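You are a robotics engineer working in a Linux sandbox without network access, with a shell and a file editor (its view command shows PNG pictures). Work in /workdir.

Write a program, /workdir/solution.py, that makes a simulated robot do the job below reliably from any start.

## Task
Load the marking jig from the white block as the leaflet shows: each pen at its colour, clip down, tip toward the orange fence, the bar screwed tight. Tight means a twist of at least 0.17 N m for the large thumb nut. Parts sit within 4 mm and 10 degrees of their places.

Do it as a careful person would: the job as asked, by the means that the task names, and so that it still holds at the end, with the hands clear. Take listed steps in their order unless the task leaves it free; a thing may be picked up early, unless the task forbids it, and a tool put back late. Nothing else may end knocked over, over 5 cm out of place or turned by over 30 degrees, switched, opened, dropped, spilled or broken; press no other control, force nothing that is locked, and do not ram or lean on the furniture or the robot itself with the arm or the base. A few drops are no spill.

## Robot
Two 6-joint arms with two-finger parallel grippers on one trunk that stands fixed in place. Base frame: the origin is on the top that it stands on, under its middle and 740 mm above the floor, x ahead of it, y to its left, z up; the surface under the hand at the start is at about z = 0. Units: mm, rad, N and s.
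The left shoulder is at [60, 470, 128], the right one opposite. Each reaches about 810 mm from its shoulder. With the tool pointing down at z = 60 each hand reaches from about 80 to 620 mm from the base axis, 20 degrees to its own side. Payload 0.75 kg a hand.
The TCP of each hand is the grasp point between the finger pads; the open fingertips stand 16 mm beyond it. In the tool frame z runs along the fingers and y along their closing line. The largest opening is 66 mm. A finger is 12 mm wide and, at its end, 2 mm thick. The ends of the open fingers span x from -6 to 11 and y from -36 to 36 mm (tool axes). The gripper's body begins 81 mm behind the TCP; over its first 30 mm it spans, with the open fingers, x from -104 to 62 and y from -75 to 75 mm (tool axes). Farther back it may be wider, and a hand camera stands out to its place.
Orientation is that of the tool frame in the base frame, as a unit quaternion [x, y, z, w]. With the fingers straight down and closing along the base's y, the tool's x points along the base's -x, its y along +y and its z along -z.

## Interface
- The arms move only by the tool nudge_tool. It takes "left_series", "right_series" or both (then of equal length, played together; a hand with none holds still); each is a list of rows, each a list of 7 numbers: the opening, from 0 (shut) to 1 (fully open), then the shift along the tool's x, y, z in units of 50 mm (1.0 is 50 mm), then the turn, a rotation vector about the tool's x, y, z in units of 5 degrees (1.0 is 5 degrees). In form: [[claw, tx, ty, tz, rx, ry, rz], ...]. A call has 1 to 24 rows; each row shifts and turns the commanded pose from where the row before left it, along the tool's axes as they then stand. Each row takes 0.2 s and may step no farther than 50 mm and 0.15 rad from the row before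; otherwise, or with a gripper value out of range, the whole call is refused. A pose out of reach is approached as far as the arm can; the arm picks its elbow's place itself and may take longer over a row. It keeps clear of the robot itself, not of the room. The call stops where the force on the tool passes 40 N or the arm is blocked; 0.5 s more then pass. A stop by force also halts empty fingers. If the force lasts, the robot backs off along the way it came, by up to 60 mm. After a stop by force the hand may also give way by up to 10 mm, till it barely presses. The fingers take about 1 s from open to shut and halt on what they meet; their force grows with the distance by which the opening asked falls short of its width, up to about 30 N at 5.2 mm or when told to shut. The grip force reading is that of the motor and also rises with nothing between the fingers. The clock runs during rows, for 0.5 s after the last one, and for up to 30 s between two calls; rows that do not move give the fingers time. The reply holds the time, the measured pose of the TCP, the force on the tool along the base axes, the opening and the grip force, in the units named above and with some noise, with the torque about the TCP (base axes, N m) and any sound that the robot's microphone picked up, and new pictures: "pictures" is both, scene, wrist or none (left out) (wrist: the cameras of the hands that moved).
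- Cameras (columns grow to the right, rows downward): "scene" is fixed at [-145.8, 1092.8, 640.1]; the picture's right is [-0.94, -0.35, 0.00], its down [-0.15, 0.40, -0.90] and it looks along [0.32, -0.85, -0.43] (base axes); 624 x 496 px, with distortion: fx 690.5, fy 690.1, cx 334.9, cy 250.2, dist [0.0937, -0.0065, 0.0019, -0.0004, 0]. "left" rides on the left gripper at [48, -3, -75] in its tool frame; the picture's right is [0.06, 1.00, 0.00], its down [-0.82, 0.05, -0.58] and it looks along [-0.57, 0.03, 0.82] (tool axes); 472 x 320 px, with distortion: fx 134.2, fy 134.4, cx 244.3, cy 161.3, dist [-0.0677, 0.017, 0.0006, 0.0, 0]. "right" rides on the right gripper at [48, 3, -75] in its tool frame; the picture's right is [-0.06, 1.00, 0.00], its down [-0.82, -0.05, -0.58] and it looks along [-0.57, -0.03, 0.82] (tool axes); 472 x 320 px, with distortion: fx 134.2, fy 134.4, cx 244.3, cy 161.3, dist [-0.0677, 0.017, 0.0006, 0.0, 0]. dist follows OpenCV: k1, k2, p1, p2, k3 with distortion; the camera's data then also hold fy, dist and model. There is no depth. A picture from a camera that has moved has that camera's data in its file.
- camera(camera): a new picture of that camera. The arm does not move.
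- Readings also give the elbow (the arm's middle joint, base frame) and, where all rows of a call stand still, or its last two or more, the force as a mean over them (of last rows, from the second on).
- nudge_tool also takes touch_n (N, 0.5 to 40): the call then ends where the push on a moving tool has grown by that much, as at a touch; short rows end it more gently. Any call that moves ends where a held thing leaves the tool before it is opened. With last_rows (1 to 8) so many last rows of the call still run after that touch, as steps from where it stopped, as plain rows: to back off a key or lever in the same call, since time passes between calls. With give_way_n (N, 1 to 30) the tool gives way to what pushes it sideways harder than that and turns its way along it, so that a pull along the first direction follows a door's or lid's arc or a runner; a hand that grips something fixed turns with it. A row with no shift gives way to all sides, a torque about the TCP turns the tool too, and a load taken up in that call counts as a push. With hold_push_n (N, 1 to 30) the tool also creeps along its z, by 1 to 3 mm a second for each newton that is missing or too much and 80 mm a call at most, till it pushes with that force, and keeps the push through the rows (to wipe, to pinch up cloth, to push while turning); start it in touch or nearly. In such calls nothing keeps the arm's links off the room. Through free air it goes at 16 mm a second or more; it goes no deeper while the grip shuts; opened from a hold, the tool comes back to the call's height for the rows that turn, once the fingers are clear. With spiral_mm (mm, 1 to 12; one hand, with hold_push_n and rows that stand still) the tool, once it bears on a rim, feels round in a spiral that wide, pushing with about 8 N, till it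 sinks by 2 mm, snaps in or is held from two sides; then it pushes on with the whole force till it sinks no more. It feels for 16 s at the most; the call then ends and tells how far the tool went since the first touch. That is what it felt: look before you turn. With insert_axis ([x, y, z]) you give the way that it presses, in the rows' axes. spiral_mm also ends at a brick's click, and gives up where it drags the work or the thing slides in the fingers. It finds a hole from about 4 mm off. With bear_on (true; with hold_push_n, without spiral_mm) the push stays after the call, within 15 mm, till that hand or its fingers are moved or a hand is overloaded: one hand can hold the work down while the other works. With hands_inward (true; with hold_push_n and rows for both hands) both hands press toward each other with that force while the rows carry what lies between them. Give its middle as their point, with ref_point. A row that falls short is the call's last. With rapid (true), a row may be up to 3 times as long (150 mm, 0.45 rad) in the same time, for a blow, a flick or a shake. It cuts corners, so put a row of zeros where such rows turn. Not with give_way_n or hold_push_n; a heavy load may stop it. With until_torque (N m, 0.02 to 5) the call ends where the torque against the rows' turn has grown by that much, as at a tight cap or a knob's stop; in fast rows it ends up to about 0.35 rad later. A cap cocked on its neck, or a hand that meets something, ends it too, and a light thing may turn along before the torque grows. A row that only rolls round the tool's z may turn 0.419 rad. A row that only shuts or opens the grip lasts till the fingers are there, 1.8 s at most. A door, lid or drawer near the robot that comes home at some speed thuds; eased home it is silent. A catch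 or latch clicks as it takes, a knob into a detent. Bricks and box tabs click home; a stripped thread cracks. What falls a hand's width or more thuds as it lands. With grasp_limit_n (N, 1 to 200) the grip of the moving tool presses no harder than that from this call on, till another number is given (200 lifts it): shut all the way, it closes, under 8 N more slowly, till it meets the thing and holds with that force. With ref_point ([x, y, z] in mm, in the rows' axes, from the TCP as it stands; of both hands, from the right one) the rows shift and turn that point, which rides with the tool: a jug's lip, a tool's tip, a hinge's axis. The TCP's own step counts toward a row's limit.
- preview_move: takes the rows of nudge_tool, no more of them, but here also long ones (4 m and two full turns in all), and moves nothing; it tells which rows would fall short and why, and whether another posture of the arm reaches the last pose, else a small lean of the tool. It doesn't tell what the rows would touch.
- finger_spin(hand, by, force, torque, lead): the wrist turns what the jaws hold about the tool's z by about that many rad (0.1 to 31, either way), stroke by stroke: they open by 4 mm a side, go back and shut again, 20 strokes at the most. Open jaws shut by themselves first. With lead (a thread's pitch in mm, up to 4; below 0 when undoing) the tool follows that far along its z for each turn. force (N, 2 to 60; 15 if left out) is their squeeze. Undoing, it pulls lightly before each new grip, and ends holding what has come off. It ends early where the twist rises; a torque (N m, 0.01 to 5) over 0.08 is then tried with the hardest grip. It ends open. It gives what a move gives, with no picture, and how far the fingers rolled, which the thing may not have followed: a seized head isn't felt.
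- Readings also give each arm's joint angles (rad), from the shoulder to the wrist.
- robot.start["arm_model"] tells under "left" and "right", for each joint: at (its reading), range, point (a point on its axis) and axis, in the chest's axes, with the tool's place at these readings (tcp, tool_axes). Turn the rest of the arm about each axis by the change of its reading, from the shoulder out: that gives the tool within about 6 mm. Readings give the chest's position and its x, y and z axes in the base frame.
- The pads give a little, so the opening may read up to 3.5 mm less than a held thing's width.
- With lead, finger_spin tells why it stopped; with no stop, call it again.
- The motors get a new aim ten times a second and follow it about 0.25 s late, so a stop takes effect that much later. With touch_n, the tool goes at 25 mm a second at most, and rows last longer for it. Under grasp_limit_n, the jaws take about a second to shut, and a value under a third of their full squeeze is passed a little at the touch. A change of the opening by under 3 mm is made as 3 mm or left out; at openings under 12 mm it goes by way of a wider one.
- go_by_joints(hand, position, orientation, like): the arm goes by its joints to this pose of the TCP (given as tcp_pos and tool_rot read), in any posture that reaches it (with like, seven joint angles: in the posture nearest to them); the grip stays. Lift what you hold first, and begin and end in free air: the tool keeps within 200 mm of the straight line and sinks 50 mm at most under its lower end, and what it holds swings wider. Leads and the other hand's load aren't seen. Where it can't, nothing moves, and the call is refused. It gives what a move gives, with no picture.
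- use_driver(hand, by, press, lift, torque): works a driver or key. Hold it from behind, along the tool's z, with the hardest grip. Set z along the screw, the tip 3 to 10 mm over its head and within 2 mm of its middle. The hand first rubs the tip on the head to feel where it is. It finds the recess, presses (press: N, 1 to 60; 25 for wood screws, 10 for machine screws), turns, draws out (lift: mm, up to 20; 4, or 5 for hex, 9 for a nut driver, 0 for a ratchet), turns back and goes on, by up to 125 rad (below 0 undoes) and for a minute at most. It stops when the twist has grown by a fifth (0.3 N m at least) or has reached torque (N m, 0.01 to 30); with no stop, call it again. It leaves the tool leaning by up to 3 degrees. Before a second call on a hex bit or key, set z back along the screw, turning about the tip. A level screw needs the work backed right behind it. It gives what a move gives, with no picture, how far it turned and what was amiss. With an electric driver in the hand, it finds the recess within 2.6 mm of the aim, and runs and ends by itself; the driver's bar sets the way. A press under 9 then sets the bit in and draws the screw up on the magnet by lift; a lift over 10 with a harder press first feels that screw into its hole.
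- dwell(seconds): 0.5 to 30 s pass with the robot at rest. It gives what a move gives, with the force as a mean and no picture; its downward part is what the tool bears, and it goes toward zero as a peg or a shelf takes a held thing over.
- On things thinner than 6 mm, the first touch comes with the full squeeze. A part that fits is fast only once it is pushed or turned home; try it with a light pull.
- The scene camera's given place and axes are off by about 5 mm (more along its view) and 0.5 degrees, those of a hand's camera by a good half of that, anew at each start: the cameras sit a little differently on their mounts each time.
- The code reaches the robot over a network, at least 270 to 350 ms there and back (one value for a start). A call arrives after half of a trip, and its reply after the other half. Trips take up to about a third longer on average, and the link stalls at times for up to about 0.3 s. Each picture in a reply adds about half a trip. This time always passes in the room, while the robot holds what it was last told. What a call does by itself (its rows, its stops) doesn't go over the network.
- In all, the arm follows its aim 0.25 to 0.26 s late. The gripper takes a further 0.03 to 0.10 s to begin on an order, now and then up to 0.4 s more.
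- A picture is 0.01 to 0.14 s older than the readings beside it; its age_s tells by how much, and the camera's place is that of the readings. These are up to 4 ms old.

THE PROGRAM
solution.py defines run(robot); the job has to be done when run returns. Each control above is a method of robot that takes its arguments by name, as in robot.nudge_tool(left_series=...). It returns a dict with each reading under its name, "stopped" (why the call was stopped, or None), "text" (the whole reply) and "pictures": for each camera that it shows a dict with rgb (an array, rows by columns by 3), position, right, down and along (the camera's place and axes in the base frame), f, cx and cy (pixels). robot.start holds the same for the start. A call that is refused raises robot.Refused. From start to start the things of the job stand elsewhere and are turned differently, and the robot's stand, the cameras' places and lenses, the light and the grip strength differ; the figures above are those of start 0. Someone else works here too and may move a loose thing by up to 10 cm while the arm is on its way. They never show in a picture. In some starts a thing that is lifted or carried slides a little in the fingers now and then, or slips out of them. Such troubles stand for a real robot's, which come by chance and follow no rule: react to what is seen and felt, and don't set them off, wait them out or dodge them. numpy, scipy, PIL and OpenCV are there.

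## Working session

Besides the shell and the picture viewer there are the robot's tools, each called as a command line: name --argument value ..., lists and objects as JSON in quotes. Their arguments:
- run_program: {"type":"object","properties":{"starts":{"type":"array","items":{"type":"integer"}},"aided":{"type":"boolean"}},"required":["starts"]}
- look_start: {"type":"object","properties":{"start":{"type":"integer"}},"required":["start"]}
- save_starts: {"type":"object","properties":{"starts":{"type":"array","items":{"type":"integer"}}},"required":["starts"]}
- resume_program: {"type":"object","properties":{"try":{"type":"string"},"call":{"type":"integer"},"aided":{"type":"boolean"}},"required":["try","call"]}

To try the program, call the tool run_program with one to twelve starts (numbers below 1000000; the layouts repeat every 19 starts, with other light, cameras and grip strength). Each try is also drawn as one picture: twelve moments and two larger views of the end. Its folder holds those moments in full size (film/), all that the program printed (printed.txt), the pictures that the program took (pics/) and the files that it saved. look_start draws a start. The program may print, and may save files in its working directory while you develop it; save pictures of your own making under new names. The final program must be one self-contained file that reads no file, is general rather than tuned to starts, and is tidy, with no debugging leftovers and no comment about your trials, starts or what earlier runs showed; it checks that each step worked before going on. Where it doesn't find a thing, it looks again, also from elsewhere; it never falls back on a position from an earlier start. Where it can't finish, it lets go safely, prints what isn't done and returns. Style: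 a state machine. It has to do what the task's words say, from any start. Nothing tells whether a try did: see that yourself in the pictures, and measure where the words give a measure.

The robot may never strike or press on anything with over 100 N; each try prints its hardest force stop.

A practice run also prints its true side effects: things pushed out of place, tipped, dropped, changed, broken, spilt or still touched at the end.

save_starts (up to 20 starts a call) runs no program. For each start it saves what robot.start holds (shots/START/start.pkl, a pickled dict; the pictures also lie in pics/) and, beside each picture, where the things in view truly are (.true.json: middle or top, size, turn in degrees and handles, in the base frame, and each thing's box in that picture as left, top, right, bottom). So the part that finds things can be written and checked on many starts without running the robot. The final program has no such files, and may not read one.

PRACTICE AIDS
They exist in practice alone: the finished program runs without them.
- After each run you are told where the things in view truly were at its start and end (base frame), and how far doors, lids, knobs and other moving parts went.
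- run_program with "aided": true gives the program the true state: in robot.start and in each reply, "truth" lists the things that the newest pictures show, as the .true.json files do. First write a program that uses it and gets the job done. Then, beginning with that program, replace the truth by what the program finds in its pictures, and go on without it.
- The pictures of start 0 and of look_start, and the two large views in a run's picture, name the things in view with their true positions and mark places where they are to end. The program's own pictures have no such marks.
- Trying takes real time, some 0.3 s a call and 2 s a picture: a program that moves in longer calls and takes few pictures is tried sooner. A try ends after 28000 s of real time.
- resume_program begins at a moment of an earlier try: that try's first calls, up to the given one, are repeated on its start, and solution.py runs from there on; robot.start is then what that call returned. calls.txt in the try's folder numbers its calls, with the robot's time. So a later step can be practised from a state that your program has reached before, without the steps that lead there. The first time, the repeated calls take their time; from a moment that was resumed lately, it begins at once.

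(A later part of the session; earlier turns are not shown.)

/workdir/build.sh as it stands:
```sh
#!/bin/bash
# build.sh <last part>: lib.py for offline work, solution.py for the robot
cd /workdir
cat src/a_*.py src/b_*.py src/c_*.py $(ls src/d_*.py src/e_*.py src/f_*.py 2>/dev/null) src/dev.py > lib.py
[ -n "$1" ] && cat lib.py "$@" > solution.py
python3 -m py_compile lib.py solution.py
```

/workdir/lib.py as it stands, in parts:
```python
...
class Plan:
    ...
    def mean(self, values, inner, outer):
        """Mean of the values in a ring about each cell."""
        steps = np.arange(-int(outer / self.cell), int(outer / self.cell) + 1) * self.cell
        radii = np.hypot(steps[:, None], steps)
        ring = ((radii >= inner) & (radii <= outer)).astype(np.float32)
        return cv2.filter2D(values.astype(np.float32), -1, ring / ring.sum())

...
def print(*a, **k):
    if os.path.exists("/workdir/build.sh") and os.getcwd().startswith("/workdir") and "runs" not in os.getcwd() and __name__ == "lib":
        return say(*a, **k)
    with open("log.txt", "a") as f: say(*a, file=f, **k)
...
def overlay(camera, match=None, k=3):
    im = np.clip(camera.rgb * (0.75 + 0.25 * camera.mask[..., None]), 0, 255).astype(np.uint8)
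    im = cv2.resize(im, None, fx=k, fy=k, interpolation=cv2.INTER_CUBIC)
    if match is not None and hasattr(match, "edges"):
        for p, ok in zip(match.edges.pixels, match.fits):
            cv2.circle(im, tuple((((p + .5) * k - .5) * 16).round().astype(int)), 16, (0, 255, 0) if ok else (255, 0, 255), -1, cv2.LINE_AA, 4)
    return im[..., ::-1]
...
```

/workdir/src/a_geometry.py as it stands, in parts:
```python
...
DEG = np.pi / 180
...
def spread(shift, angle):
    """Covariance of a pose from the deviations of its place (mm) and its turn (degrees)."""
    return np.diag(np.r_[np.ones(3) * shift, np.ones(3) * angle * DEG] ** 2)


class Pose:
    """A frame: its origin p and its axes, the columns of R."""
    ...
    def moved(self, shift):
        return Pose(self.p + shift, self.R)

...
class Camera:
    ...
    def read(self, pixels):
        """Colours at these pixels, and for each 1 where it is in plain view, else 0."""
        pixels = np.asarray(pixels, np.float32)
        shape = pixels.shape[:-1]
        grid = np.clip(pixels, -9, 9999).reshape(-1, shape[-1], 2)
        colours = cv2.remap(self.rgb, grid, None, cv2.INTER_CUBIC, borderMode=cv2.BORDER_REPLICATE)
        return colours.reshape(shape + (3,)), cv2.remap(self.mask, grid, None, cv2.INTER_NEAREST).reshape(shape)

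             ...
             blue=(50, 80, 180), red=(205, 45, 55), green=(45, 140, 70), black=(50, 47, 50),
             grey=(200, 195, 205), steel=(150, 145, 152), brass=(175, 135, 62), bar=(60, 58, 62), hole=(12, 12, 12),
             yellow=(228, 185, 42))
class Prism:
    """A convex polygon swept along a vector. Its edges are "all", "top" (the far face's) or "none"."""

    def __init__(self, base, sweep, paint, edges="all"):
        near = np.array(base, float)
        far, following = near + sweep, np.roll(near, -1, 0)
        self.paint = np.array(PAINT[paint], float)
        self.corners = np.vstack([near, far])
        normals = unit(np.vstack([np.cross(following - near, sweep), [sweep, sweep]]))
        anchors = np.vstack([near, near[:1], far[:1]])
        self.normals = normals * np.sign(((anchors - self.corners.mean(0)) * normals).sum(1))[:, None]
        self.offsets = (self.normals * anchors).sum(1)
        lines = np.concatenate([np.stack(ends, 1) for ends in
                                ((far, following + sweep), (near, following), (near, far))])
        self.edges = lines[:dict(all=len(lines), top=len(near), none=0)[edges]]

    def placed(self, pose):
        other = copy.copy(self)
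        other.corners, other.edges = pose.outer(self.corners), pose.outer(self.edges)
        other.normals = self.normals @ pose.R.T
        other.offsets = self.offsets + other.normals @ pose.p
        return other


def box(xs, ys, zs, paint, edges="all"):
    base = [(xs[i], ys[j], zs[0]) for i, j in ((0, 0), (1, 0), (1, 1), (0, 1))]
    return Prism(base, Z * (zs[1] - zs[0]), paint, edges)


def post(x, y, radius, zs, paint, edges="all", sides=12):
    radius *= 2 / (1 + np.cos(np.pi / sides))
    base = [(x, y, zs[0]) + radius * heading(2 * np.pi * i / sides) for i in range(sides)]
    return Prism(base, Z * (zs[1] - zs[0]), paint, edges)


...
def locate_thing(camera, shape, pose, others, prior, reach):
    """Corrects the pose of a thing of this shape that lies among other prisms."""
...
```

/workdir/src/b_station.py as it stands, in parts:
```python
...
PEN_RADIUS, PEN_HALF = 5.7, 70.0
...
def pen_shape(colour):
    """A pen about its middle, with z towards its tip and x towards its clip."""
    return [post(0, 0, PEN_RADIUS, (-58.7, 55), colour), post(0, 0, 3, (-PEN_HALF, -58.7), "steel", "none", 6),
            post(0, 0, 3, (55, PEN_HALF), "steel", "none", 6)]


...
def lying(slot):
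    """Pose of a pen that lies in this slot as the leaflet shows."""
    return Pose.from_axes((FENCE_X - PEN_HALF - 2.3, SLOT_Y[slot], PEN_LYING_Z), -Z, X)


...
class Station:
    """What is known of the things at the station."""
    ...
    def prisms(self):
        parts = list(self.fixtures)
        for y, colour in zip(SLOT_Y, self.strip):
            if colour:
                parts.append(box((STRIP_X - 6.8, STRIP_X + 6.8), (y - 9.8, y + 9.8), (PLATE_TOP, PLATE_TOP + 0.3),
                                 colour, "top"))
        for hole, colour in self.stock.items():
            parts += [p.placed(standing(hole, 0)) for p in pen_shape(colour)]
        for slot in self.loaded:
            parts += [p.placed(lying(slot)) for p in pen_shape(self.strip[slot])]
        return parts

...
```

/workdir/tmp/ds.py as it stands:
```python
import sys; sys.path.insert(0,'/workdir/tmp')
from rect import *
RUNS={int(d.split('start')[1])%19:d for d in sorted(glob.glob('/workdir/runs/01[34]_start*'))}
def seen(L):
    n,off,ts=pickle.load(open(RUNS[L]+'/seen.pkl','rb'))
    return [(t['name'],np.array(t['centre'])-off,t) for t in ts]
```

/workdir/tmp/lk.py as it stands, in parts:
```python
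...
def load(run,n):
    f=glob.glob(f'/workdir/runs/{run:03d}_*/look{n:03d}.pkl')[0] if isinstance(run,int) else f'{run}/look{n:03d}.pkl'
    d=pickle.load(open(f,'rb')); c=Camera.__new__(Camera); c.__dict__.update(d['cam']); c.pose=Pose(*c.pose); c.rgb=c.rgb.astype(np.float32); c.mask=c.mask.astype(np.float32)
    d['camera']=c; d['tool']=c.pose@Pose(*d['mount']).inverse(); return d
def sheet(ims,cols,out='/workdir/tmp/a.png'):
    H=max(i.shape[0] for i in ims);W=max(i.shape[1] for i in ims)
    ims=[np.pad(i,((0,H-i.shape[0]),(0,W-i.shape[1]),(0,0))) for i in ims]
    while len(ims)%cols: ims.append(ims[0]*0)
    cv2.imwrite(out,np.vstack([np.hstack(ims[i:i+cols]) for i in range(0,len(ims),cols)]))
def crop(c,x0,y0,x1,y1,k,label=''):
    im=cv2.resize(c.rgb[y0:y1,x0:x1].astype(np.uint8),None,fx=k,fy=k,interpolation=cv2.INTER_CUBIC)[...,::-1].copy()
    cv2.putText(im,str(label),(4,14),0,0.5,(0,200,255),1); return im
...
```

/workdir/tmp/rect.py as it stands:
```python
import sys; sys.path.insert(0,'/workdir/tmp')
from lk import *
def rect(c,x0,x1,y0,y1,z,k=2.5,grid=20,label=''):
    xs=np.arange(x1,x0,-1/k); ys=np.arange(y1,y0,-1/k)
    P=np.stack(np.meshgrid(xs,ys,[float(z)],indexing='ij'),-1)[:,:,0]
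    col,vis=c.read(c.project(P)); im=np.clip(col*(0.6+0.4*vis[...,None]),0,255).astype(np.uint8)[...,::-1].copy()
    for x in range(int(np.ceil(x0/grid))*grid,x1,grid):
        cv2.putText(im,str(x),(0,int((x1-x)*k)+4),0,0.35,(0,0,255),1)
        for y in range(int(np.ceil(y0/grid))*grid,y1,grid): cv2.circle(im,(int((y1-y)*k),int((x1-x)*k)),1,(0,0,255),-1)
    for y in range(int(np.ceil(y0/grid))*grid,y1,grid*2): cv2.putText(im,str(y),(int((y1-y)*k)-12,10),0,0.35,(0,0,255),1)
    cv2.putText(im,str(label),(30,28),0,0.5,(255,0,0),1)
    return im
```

View /workdir/tmp/a.png

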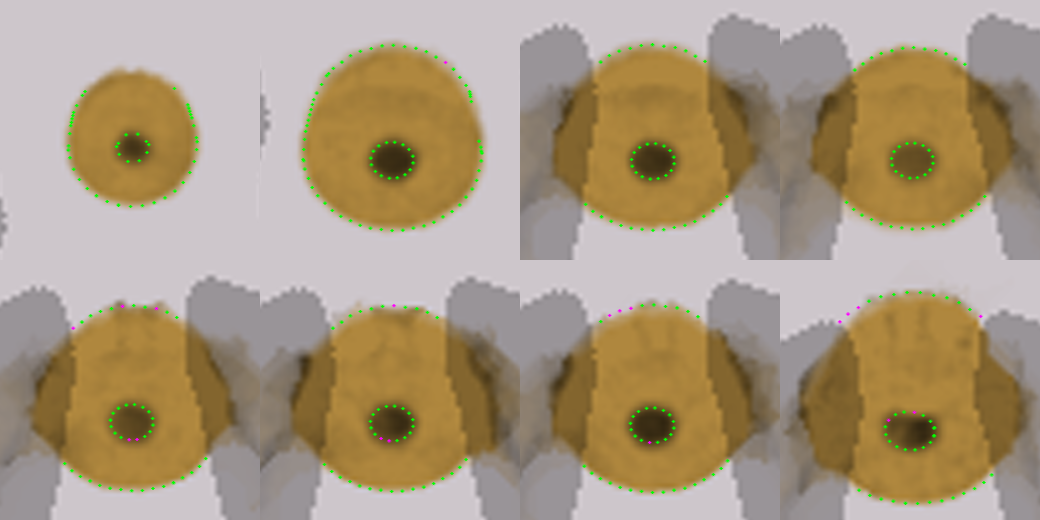

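```bash
cd /workdir && python3 - <<'E'
import sys; sys.path.insert(0,'/workdir/tmp')
from ds import *
R='/workdir/runs/012_start3'
ims=[]
for i in (0,4,7,9):
    for k in (2,5):
        ims.append(crop(load(R,53+6*i+k)['camera'],180,0,320,320,2.6,f'{i}/{k}'))
sheet(ims,4)
E
```

```text
(no output)
```

View /workdir/tmp/a.png

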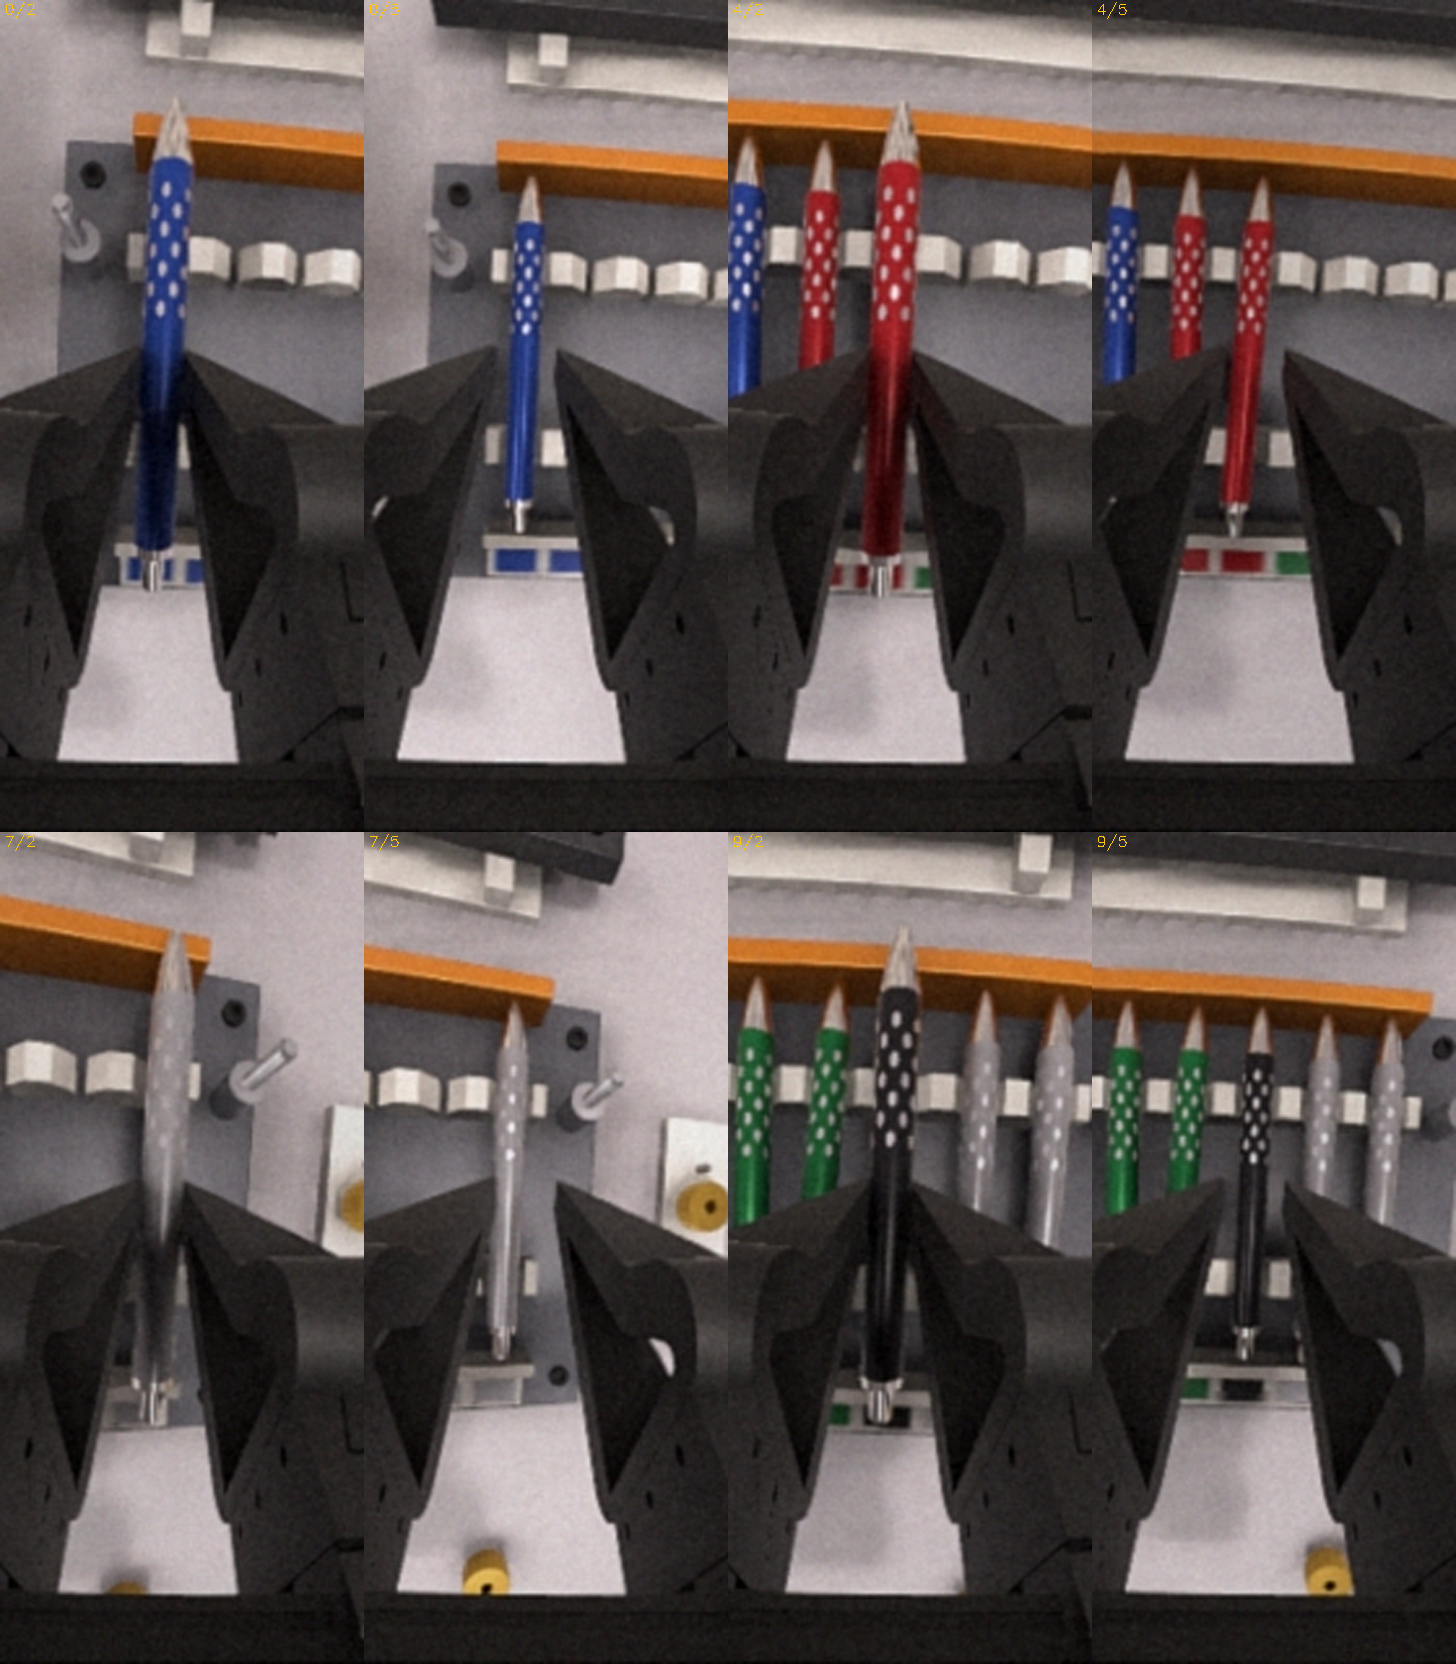

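```bash
cd /workdir && python3 - <<'E'
s=open('src/a_geometry.py').read()
s=s.replace('''    """A convex polygon swept along a vector. Its edges are "all", "top" (the far face's) or "none"."""

    def __init__(self, base, sweep, paint, edges="all"):
        near = np.array(base, float)
        far, following = near + sweep, np.roll(near, -1, 0)
''','''    """A convex polygon swept along a vector and scaled. Its edges are "all", "top" (the far face's) or "none"."""

    def __init__(self, base, sweep, paint, edges="all", taper=1.0):
        near = np.array(base, float)
        far, following = near + sweep + (taper - 1) * (near - near.mean(0)), np.roll(near, -1, 0)
''')
s=s.replace("np.cross(following - near, sweep), [sweep, sweep]]))","np.cross(following - near, far - near), [np.cross(*(near[1:3] - near[0]))] * 2]))")
s=s.replace("((far, following + sweep), (near, following), (near, far))","((far, np.roll(far, -1, 0)), (near, following), (near, far))")
s=s.replace('''def post(x, y, radius, zs, paint, edges="all", sides=12):''','''def post(x, y, radius, zs, paint, edges="all", sides=12, taper=1.0):''')
s=s.replace('''    return Prism(base, Z * (zs[1] - zs[0]), paint, edges)


class Edges''','''    return Prism(base, Z * (zs[1] - zs[0]), paint, edges, taper)


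class Edges''')
s=s.replace("grey=(200, 195, 205), steel=(150, 145, 152),","grey=(165, 160, 170), steel=(150, 145, 152), chrome=(200, 192, 190),\n            ")
open('src/a_geometry.py','w').write(s)
s=open('src/b_station.py').read()
s=s.replace('''    return [post(0, 0, PEN_RADIUS, (-58.7, 55), colour), post(0, 0, 3, (-PEN_HALF, -58.7), "steel", "none", 6),
            post(0, 0, 3, (55, PEN_HALF), "steel", "none", 6)]''','''    return [post(0, 0, PEN_RADIUS, (-58.7, 55), colour), post(0, 0, 2.8, (-PEN_HALF, -58.7), "chrome", sides=6),
            post(0, 0, 5.2, (55, PEN_HALF), "chrome", sides=8, taper=0.25)]''')
s=s.replace("colour, \"top\"))","colour.replace(\"grey\", \"table\"), \"top\"))")
open('src/b_station.py','w').write(s)
E
./build.sh; cat > tmp/p9.py <<'E'
import sys; sys.path.insert(0,'/workdir/tmp')
from ds import *
ims=[]
slots=[0,1,2,3,4,5,6,9,8,7]
for s,off in ((3,(0,0,0)),(5,(-50,50,0)),(14,(0,0,0)),(2,(0,100,0))):
    S=Station(); S.strip=['blue']*3+['red']*2+['green']*2+['black','grey','grey']
    for i,slot in enumerate(slots):
        line=f'{s} {slot} {S.strip[slot][:4]}'
        for k in (3,5):
            d=load(f'/workdir/runs/012_start{s}',53+6*i+k); c=d['camera']
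            ts=[t for t in d['truth'] if t['name']=='thick pen']
            t=min(ts,key=lambda t:np.linalg.norm(np.array(t['centre'])-off-lying(slot).p)); T=np.array(t['centre'])-off
            guess=Pose(T,lying(slot).R).moved((3,0.5,0.5))
            pose,m=locate_thing(c,pen_shape(S.strip[slot]),guess,S.prisms(),spread((4,1,1),(0.5,1,1)),12)
            line+=f' | {(pose.p-T).round(1)} tilt {pose.R[2,2]/DEG:.1f}/{t["tilt"]} yaw {pose.R[1,2]/DEG:.1f} n{m.count} g{m.good:.2f} sx{m.cov[0,0]**.5:.2f}'
            if i in (0,7,9) and s in(3,5): ims.append(overlay(c,m,4)[100:1000,860:1120])
        print(line); S.loaded.add(slot)
sheet(ims,6)
E
python3 tmp/p9.py
```

```text
3 0 blue | [3.  0.5 0.5] tilt 0.0/89 yaw 0.0 n0 g0.00 sx4.00 | [ 1.5  0.3 -0.2] tilt -0.3/90 yaw -0.2 n46 g0.63 sx0.62
3 1 blue | [3.  0.5 0.5] tilt 0.0/90 yaw 0.0 n0 g0.00 sx4.00 | [-0.6  0.3 -0.1] tilt -0.2/90 yaw 0.5 n47 g0.53 sx0.64
3 2 blue | [3.  0.5 0.5] tilt 0.0/89 yaw 0.0 n0 g0.00 sx4.00 | [ 2.4 -0.1  0.4] tilt -0.2/90 yaw 0.8 n44 g0.36 sx0.50
3 3 red | [3.  0.5 0.5] tilt 0.0/91 yaw 0.0 n0 g0.00 sx4.00 | [2.1 0.5 0.1] tilt 0.0/90 yaw -0.4 n38 g0.55 sx0.50
3 4 red | [3.  0.5 0.5] tilt 0.0/89 yaw 0.0 n0 g0.00 sx4.00 | [-4.8  3.   0.8] tilt -0.2/88 yaw -0.4 n40 g0.45 sx0.50
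3 5 gree | [3.  0.5 0.5] tilt 0.0/90 yaw 0.0 n1 g0.00 sx4.00 | [-0.   0.4  0.2] tilt -0.0/90 yaw -0.1 n46 g0.46 sx0.66
3 6 gree | [3.  0.5 0.5] tilt 0.0/90 yaw 0.0 n0 g0.00 sx4.00 | [-4.3  3.  -0. ] tilt 0.0/88 yaw -0.4 n43 g0.49 sx0.54
3 9 grey | [3.  0.5 0.5] tilt 0.0/90 yaw 0.0 n0 g0.00 sx4.00 | [-0.5 -0.5  1.4] tilt 0.4/90 yaw 0.5 n90 g0.62 sx0.54
3 8 grey | [3.  0.5 0.5] tilt 0.0/90 yaw 0.0 n1 g0.00 sx4.00 | [-0.3  0.2  0.8] tilt 0.1/90 yaw -0.0 n95 g0.44 sx0.54
3 7 blac | [3.  0.5 0.5] tilt 0.0/90 yaw 0.0 n0 g0.00 sx4.00 | [-0.8 -0.  -0.7] tilt -0.0/90 yaw -0.3 n114 g0.67 sx0.59
5 0 blue | [3.  0.5 0.5] tilt 0.0/89 yaw 0.0 n0 g0.00 sx4.00 | [-0.6 -0.7 -0.1] tilt -0.3/90 yaw 0.1 n44 g0.32 sx0.75
5 1 blue | [3.  0.5 0.5] tilt 0.0/91 yaw 0.0 n0 g0.00 sx4.00 | [2.7 1.2 0.7] tilt -0.2/90 yaw 0.5 n46 g0.33 sx0.52
5 2 blue | [3.  0.5 0.5] tilt 0.0/90 yaw 0.0 n1 g0.00 sx4.00 | [2.9 0.3 0.3] tilt 0.1/90 yaw 0.9 n42 g0.31 sx0.54
5 3 red | [3.  0.5 0.5] tilt 0.0/90 yaw 0.0 n0 g0.00 sx4.00 | [-5.1  2.9  1.8] tilt -0.4/88 yaw -0.4 n43 g0.42 sx0.58
5 4 red | [3.  0.5 0.5] tilt 0.0/90 yaw 0.0 n0 g0.00 sx4.00 | [2.3 1.5 0.2] tilt -0.1/90 yaw 1.8 n38 g0.42 sx0.55
5 5 gree | [3.  0.5 0.5] tilt 0.0/91 yaw 0.0 n0 g0.00 sx4.00 | [-8.3  3.   0.5] tilt -0.5/88 yaw -0.5 n50 g0.44 sx0.71
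5 6 gree | [3.  0.5 0.5] tilt 0.0/90 yaw 0.0 n0 g0.00 sx4.00 | [ 2.4 -0.6  0.1] tilt -0.0/90 yaw -1.2 n44 g0.43 sx0.54
5 9 grey | [3.  0.5 0.5] tilt 0.0/90 yaw 0.0 n0 g0.00 sx4.00 | [-0.2 -0.7  1.2] tilt -0.1/90 yaw 0.0 n107 g0.54 sx0.61
5 8 grey | [3.  0.5 0.5] tilt 0.0/90 yaw 0.0 n0 g0.00 sx4.00 | [ 0.4 -0.   1.6] tilt 0.2/90 yaw 0.8 n112 g0.51 sx0.60
5 7 blac | [3.  0.5 0.5] tilt 0.0/90 yaw 0.0 n0 g0.00 sx4.00 | [ 2.4  0.2 -1.4] tilt -1.0/90 yaw -0.4 n108 g0.50 sx0.46
14 0 blue | [3.  0.5 0.5] tilt 0.0/90 yaw 0.0 n0 g0.00 sx4.00 | [ 2.4 -1.8 -0.5] tilt -0.3/90 yaw 0.3 n42 g0.33 sx0.53
14 1 blue | [3.  0.5 0.5] tilt 0.0/90 yaw 0.0 n0 g0.00 sx4.00 | [-0.4 -0.6 -0.3] tilt -0.3/90 yaw 0.8 n36 g0.31 sx0.67
14 2 blue | [3.  0.5 0.5] tilt 0.0/90 yaw 0.0 n0 g0.00 sx4.00 | [3.  1.1 0.2] tilt 0.2/90 yaw 1.5 n45 g0.53 sx0.52
14 3 red | [3.  0.5 0.5] tilt 0.0/90 yaw 0.0 n0 g0.00 sx4.00 | [2.7 0.9 0.3] tilt -0.1/90 yaw -0.0 n40 g0.42 sx0.51
14 4 red | [3.  0.5 0.5] tilt 0.0/89 yaw 0.0 n0 g0.00 sx4.00 | [ 2.8 -0.4  0.4] tilt -0.3/90 yaw 0.7 n43 g0.33 sx0.53
14 5 gree | [3.  0.5 0.5] tilt 0.0/90 yaw 0.0 n0 g0.00 sx4.00 | [2.7 0.8 0.1] tilt -0.0/90 yaw 1.2 n43 g0.56 sx0.52
14 6 gree | [3.  0.5 0.5] tilt 0.0/88 yaw 0.0 n0 g0.00 sx4.00 | [ 1.7  0.1 -1.2] tilt -0.9/90 yaw -0.6 n35 g0.51 sx0.49
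14 9 grey | [3.  0.5 0.5] tilt 0.0/89 yaw 0.0 n0 g0.00 sx4.00 | [-0.6 -0.8  0.8] tilt 0.3/90 yaw 0.5 n105 g0.60 sx0.60
14 8 grey | [3.  0.5 0.5] tilt 0.0/89 yaw 0.0 n0 g0.00 sx4.00 | [ 0.5 -0.1  1.4] tilt 0.2/90 yaw 0.9 n113 g0.49 sx0.59
14 7 blac | [3.  0.5 0.5] tilt 0.0/90 yaw 0.0 n0 g0.00 sx4.00 | [-0.2 -0.1 -1.2] tilt -0.6/90 yaw -0.7 n109 g0.54 sx0.66
2 0 blue | [3.  0.5 0.5] tilt 0.0/89 yaw 0.0 n0 g0.00 sx4.00 | [3.  0.9 0.2] tilt 0.0/90 yaw 0.7 n39 g0.41 sx0.58
2 1 blue | [3.  0.5 0.5] tilt 0.0/90 yaw 0.0 n0 g0.00 sx4.00 | [ 2.8  0.2 -0.1] tilt -0.0/90 yaw 1.0 n46 g0.39 sx0.54
2 2 blue | [3.  0.5 0.5] tilt 0.0/89 yaw 0.0 n0 g0.00 sx4.00 | [-3.2 -0.6  0.1] tilt 0.1/90 yaw -0.1 n28 g0.18 sx0.66
2 3 red | [3.  0.5 0.5] tilt 0.0/90 yaw 0.0 n0 g0.00 sx4.00 | [ 2.5  1.2 -0.1] tilt -0.4/90 yaw 0.0 n41 g0.46 sx0.52
2 4 red | [3.  0.5 0.5] tilt 0.0/89 yaw 0.0 n0 g0.00 sx4.00 | [ 2.2  0.7 -0.6] tilt -0.4/90 yaw -0.3 n40 g0.50 sx0.50
2 5 gree | [3.  0.5 0.5] tilt 0.0/90 yaw 0.0 n0 g0.00 sx4.00 | [1.1 1.  0.1] tilt -0.1/90 yaw 1.7 n42 g0.31 sx0.77
2 6 gree | [3.  0.5 0.5] tilt 0.0/89 yaw 0.0 n0 g0.00 sx4.00 | [2.4 1.1 0.6] tilt -0.1/90 yaw 0.0 n43 g0.49 sx0.52
2 9 grey | [3.  0.5 0.5] tilt 0.0/89 yaw 0.0 n0 g0.00 sx4.00 | [ 0.5 -0.8  1.1] tilt 0.4/90 yaw 0.6 n101 g0.59 sx0.54
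2 8 grey | [3.  0.5 0.5] tilt 0.0/90 yaw 0.0 n0 g0.00 sx4.00 | [ 0.2 -0.2  1.2] tilt 0.2/90 yaw 1.0 n109 g0.44 sx0.59
2 7 blac | [3.  0.5 0.5] tilt 0.0/91 yaw 0.0 n0 g0.00 sx4.00 | [0.4 0.1 0.1] tilt -0.2/90 yaw -0.3 n114 g0.57 sx0.65
```

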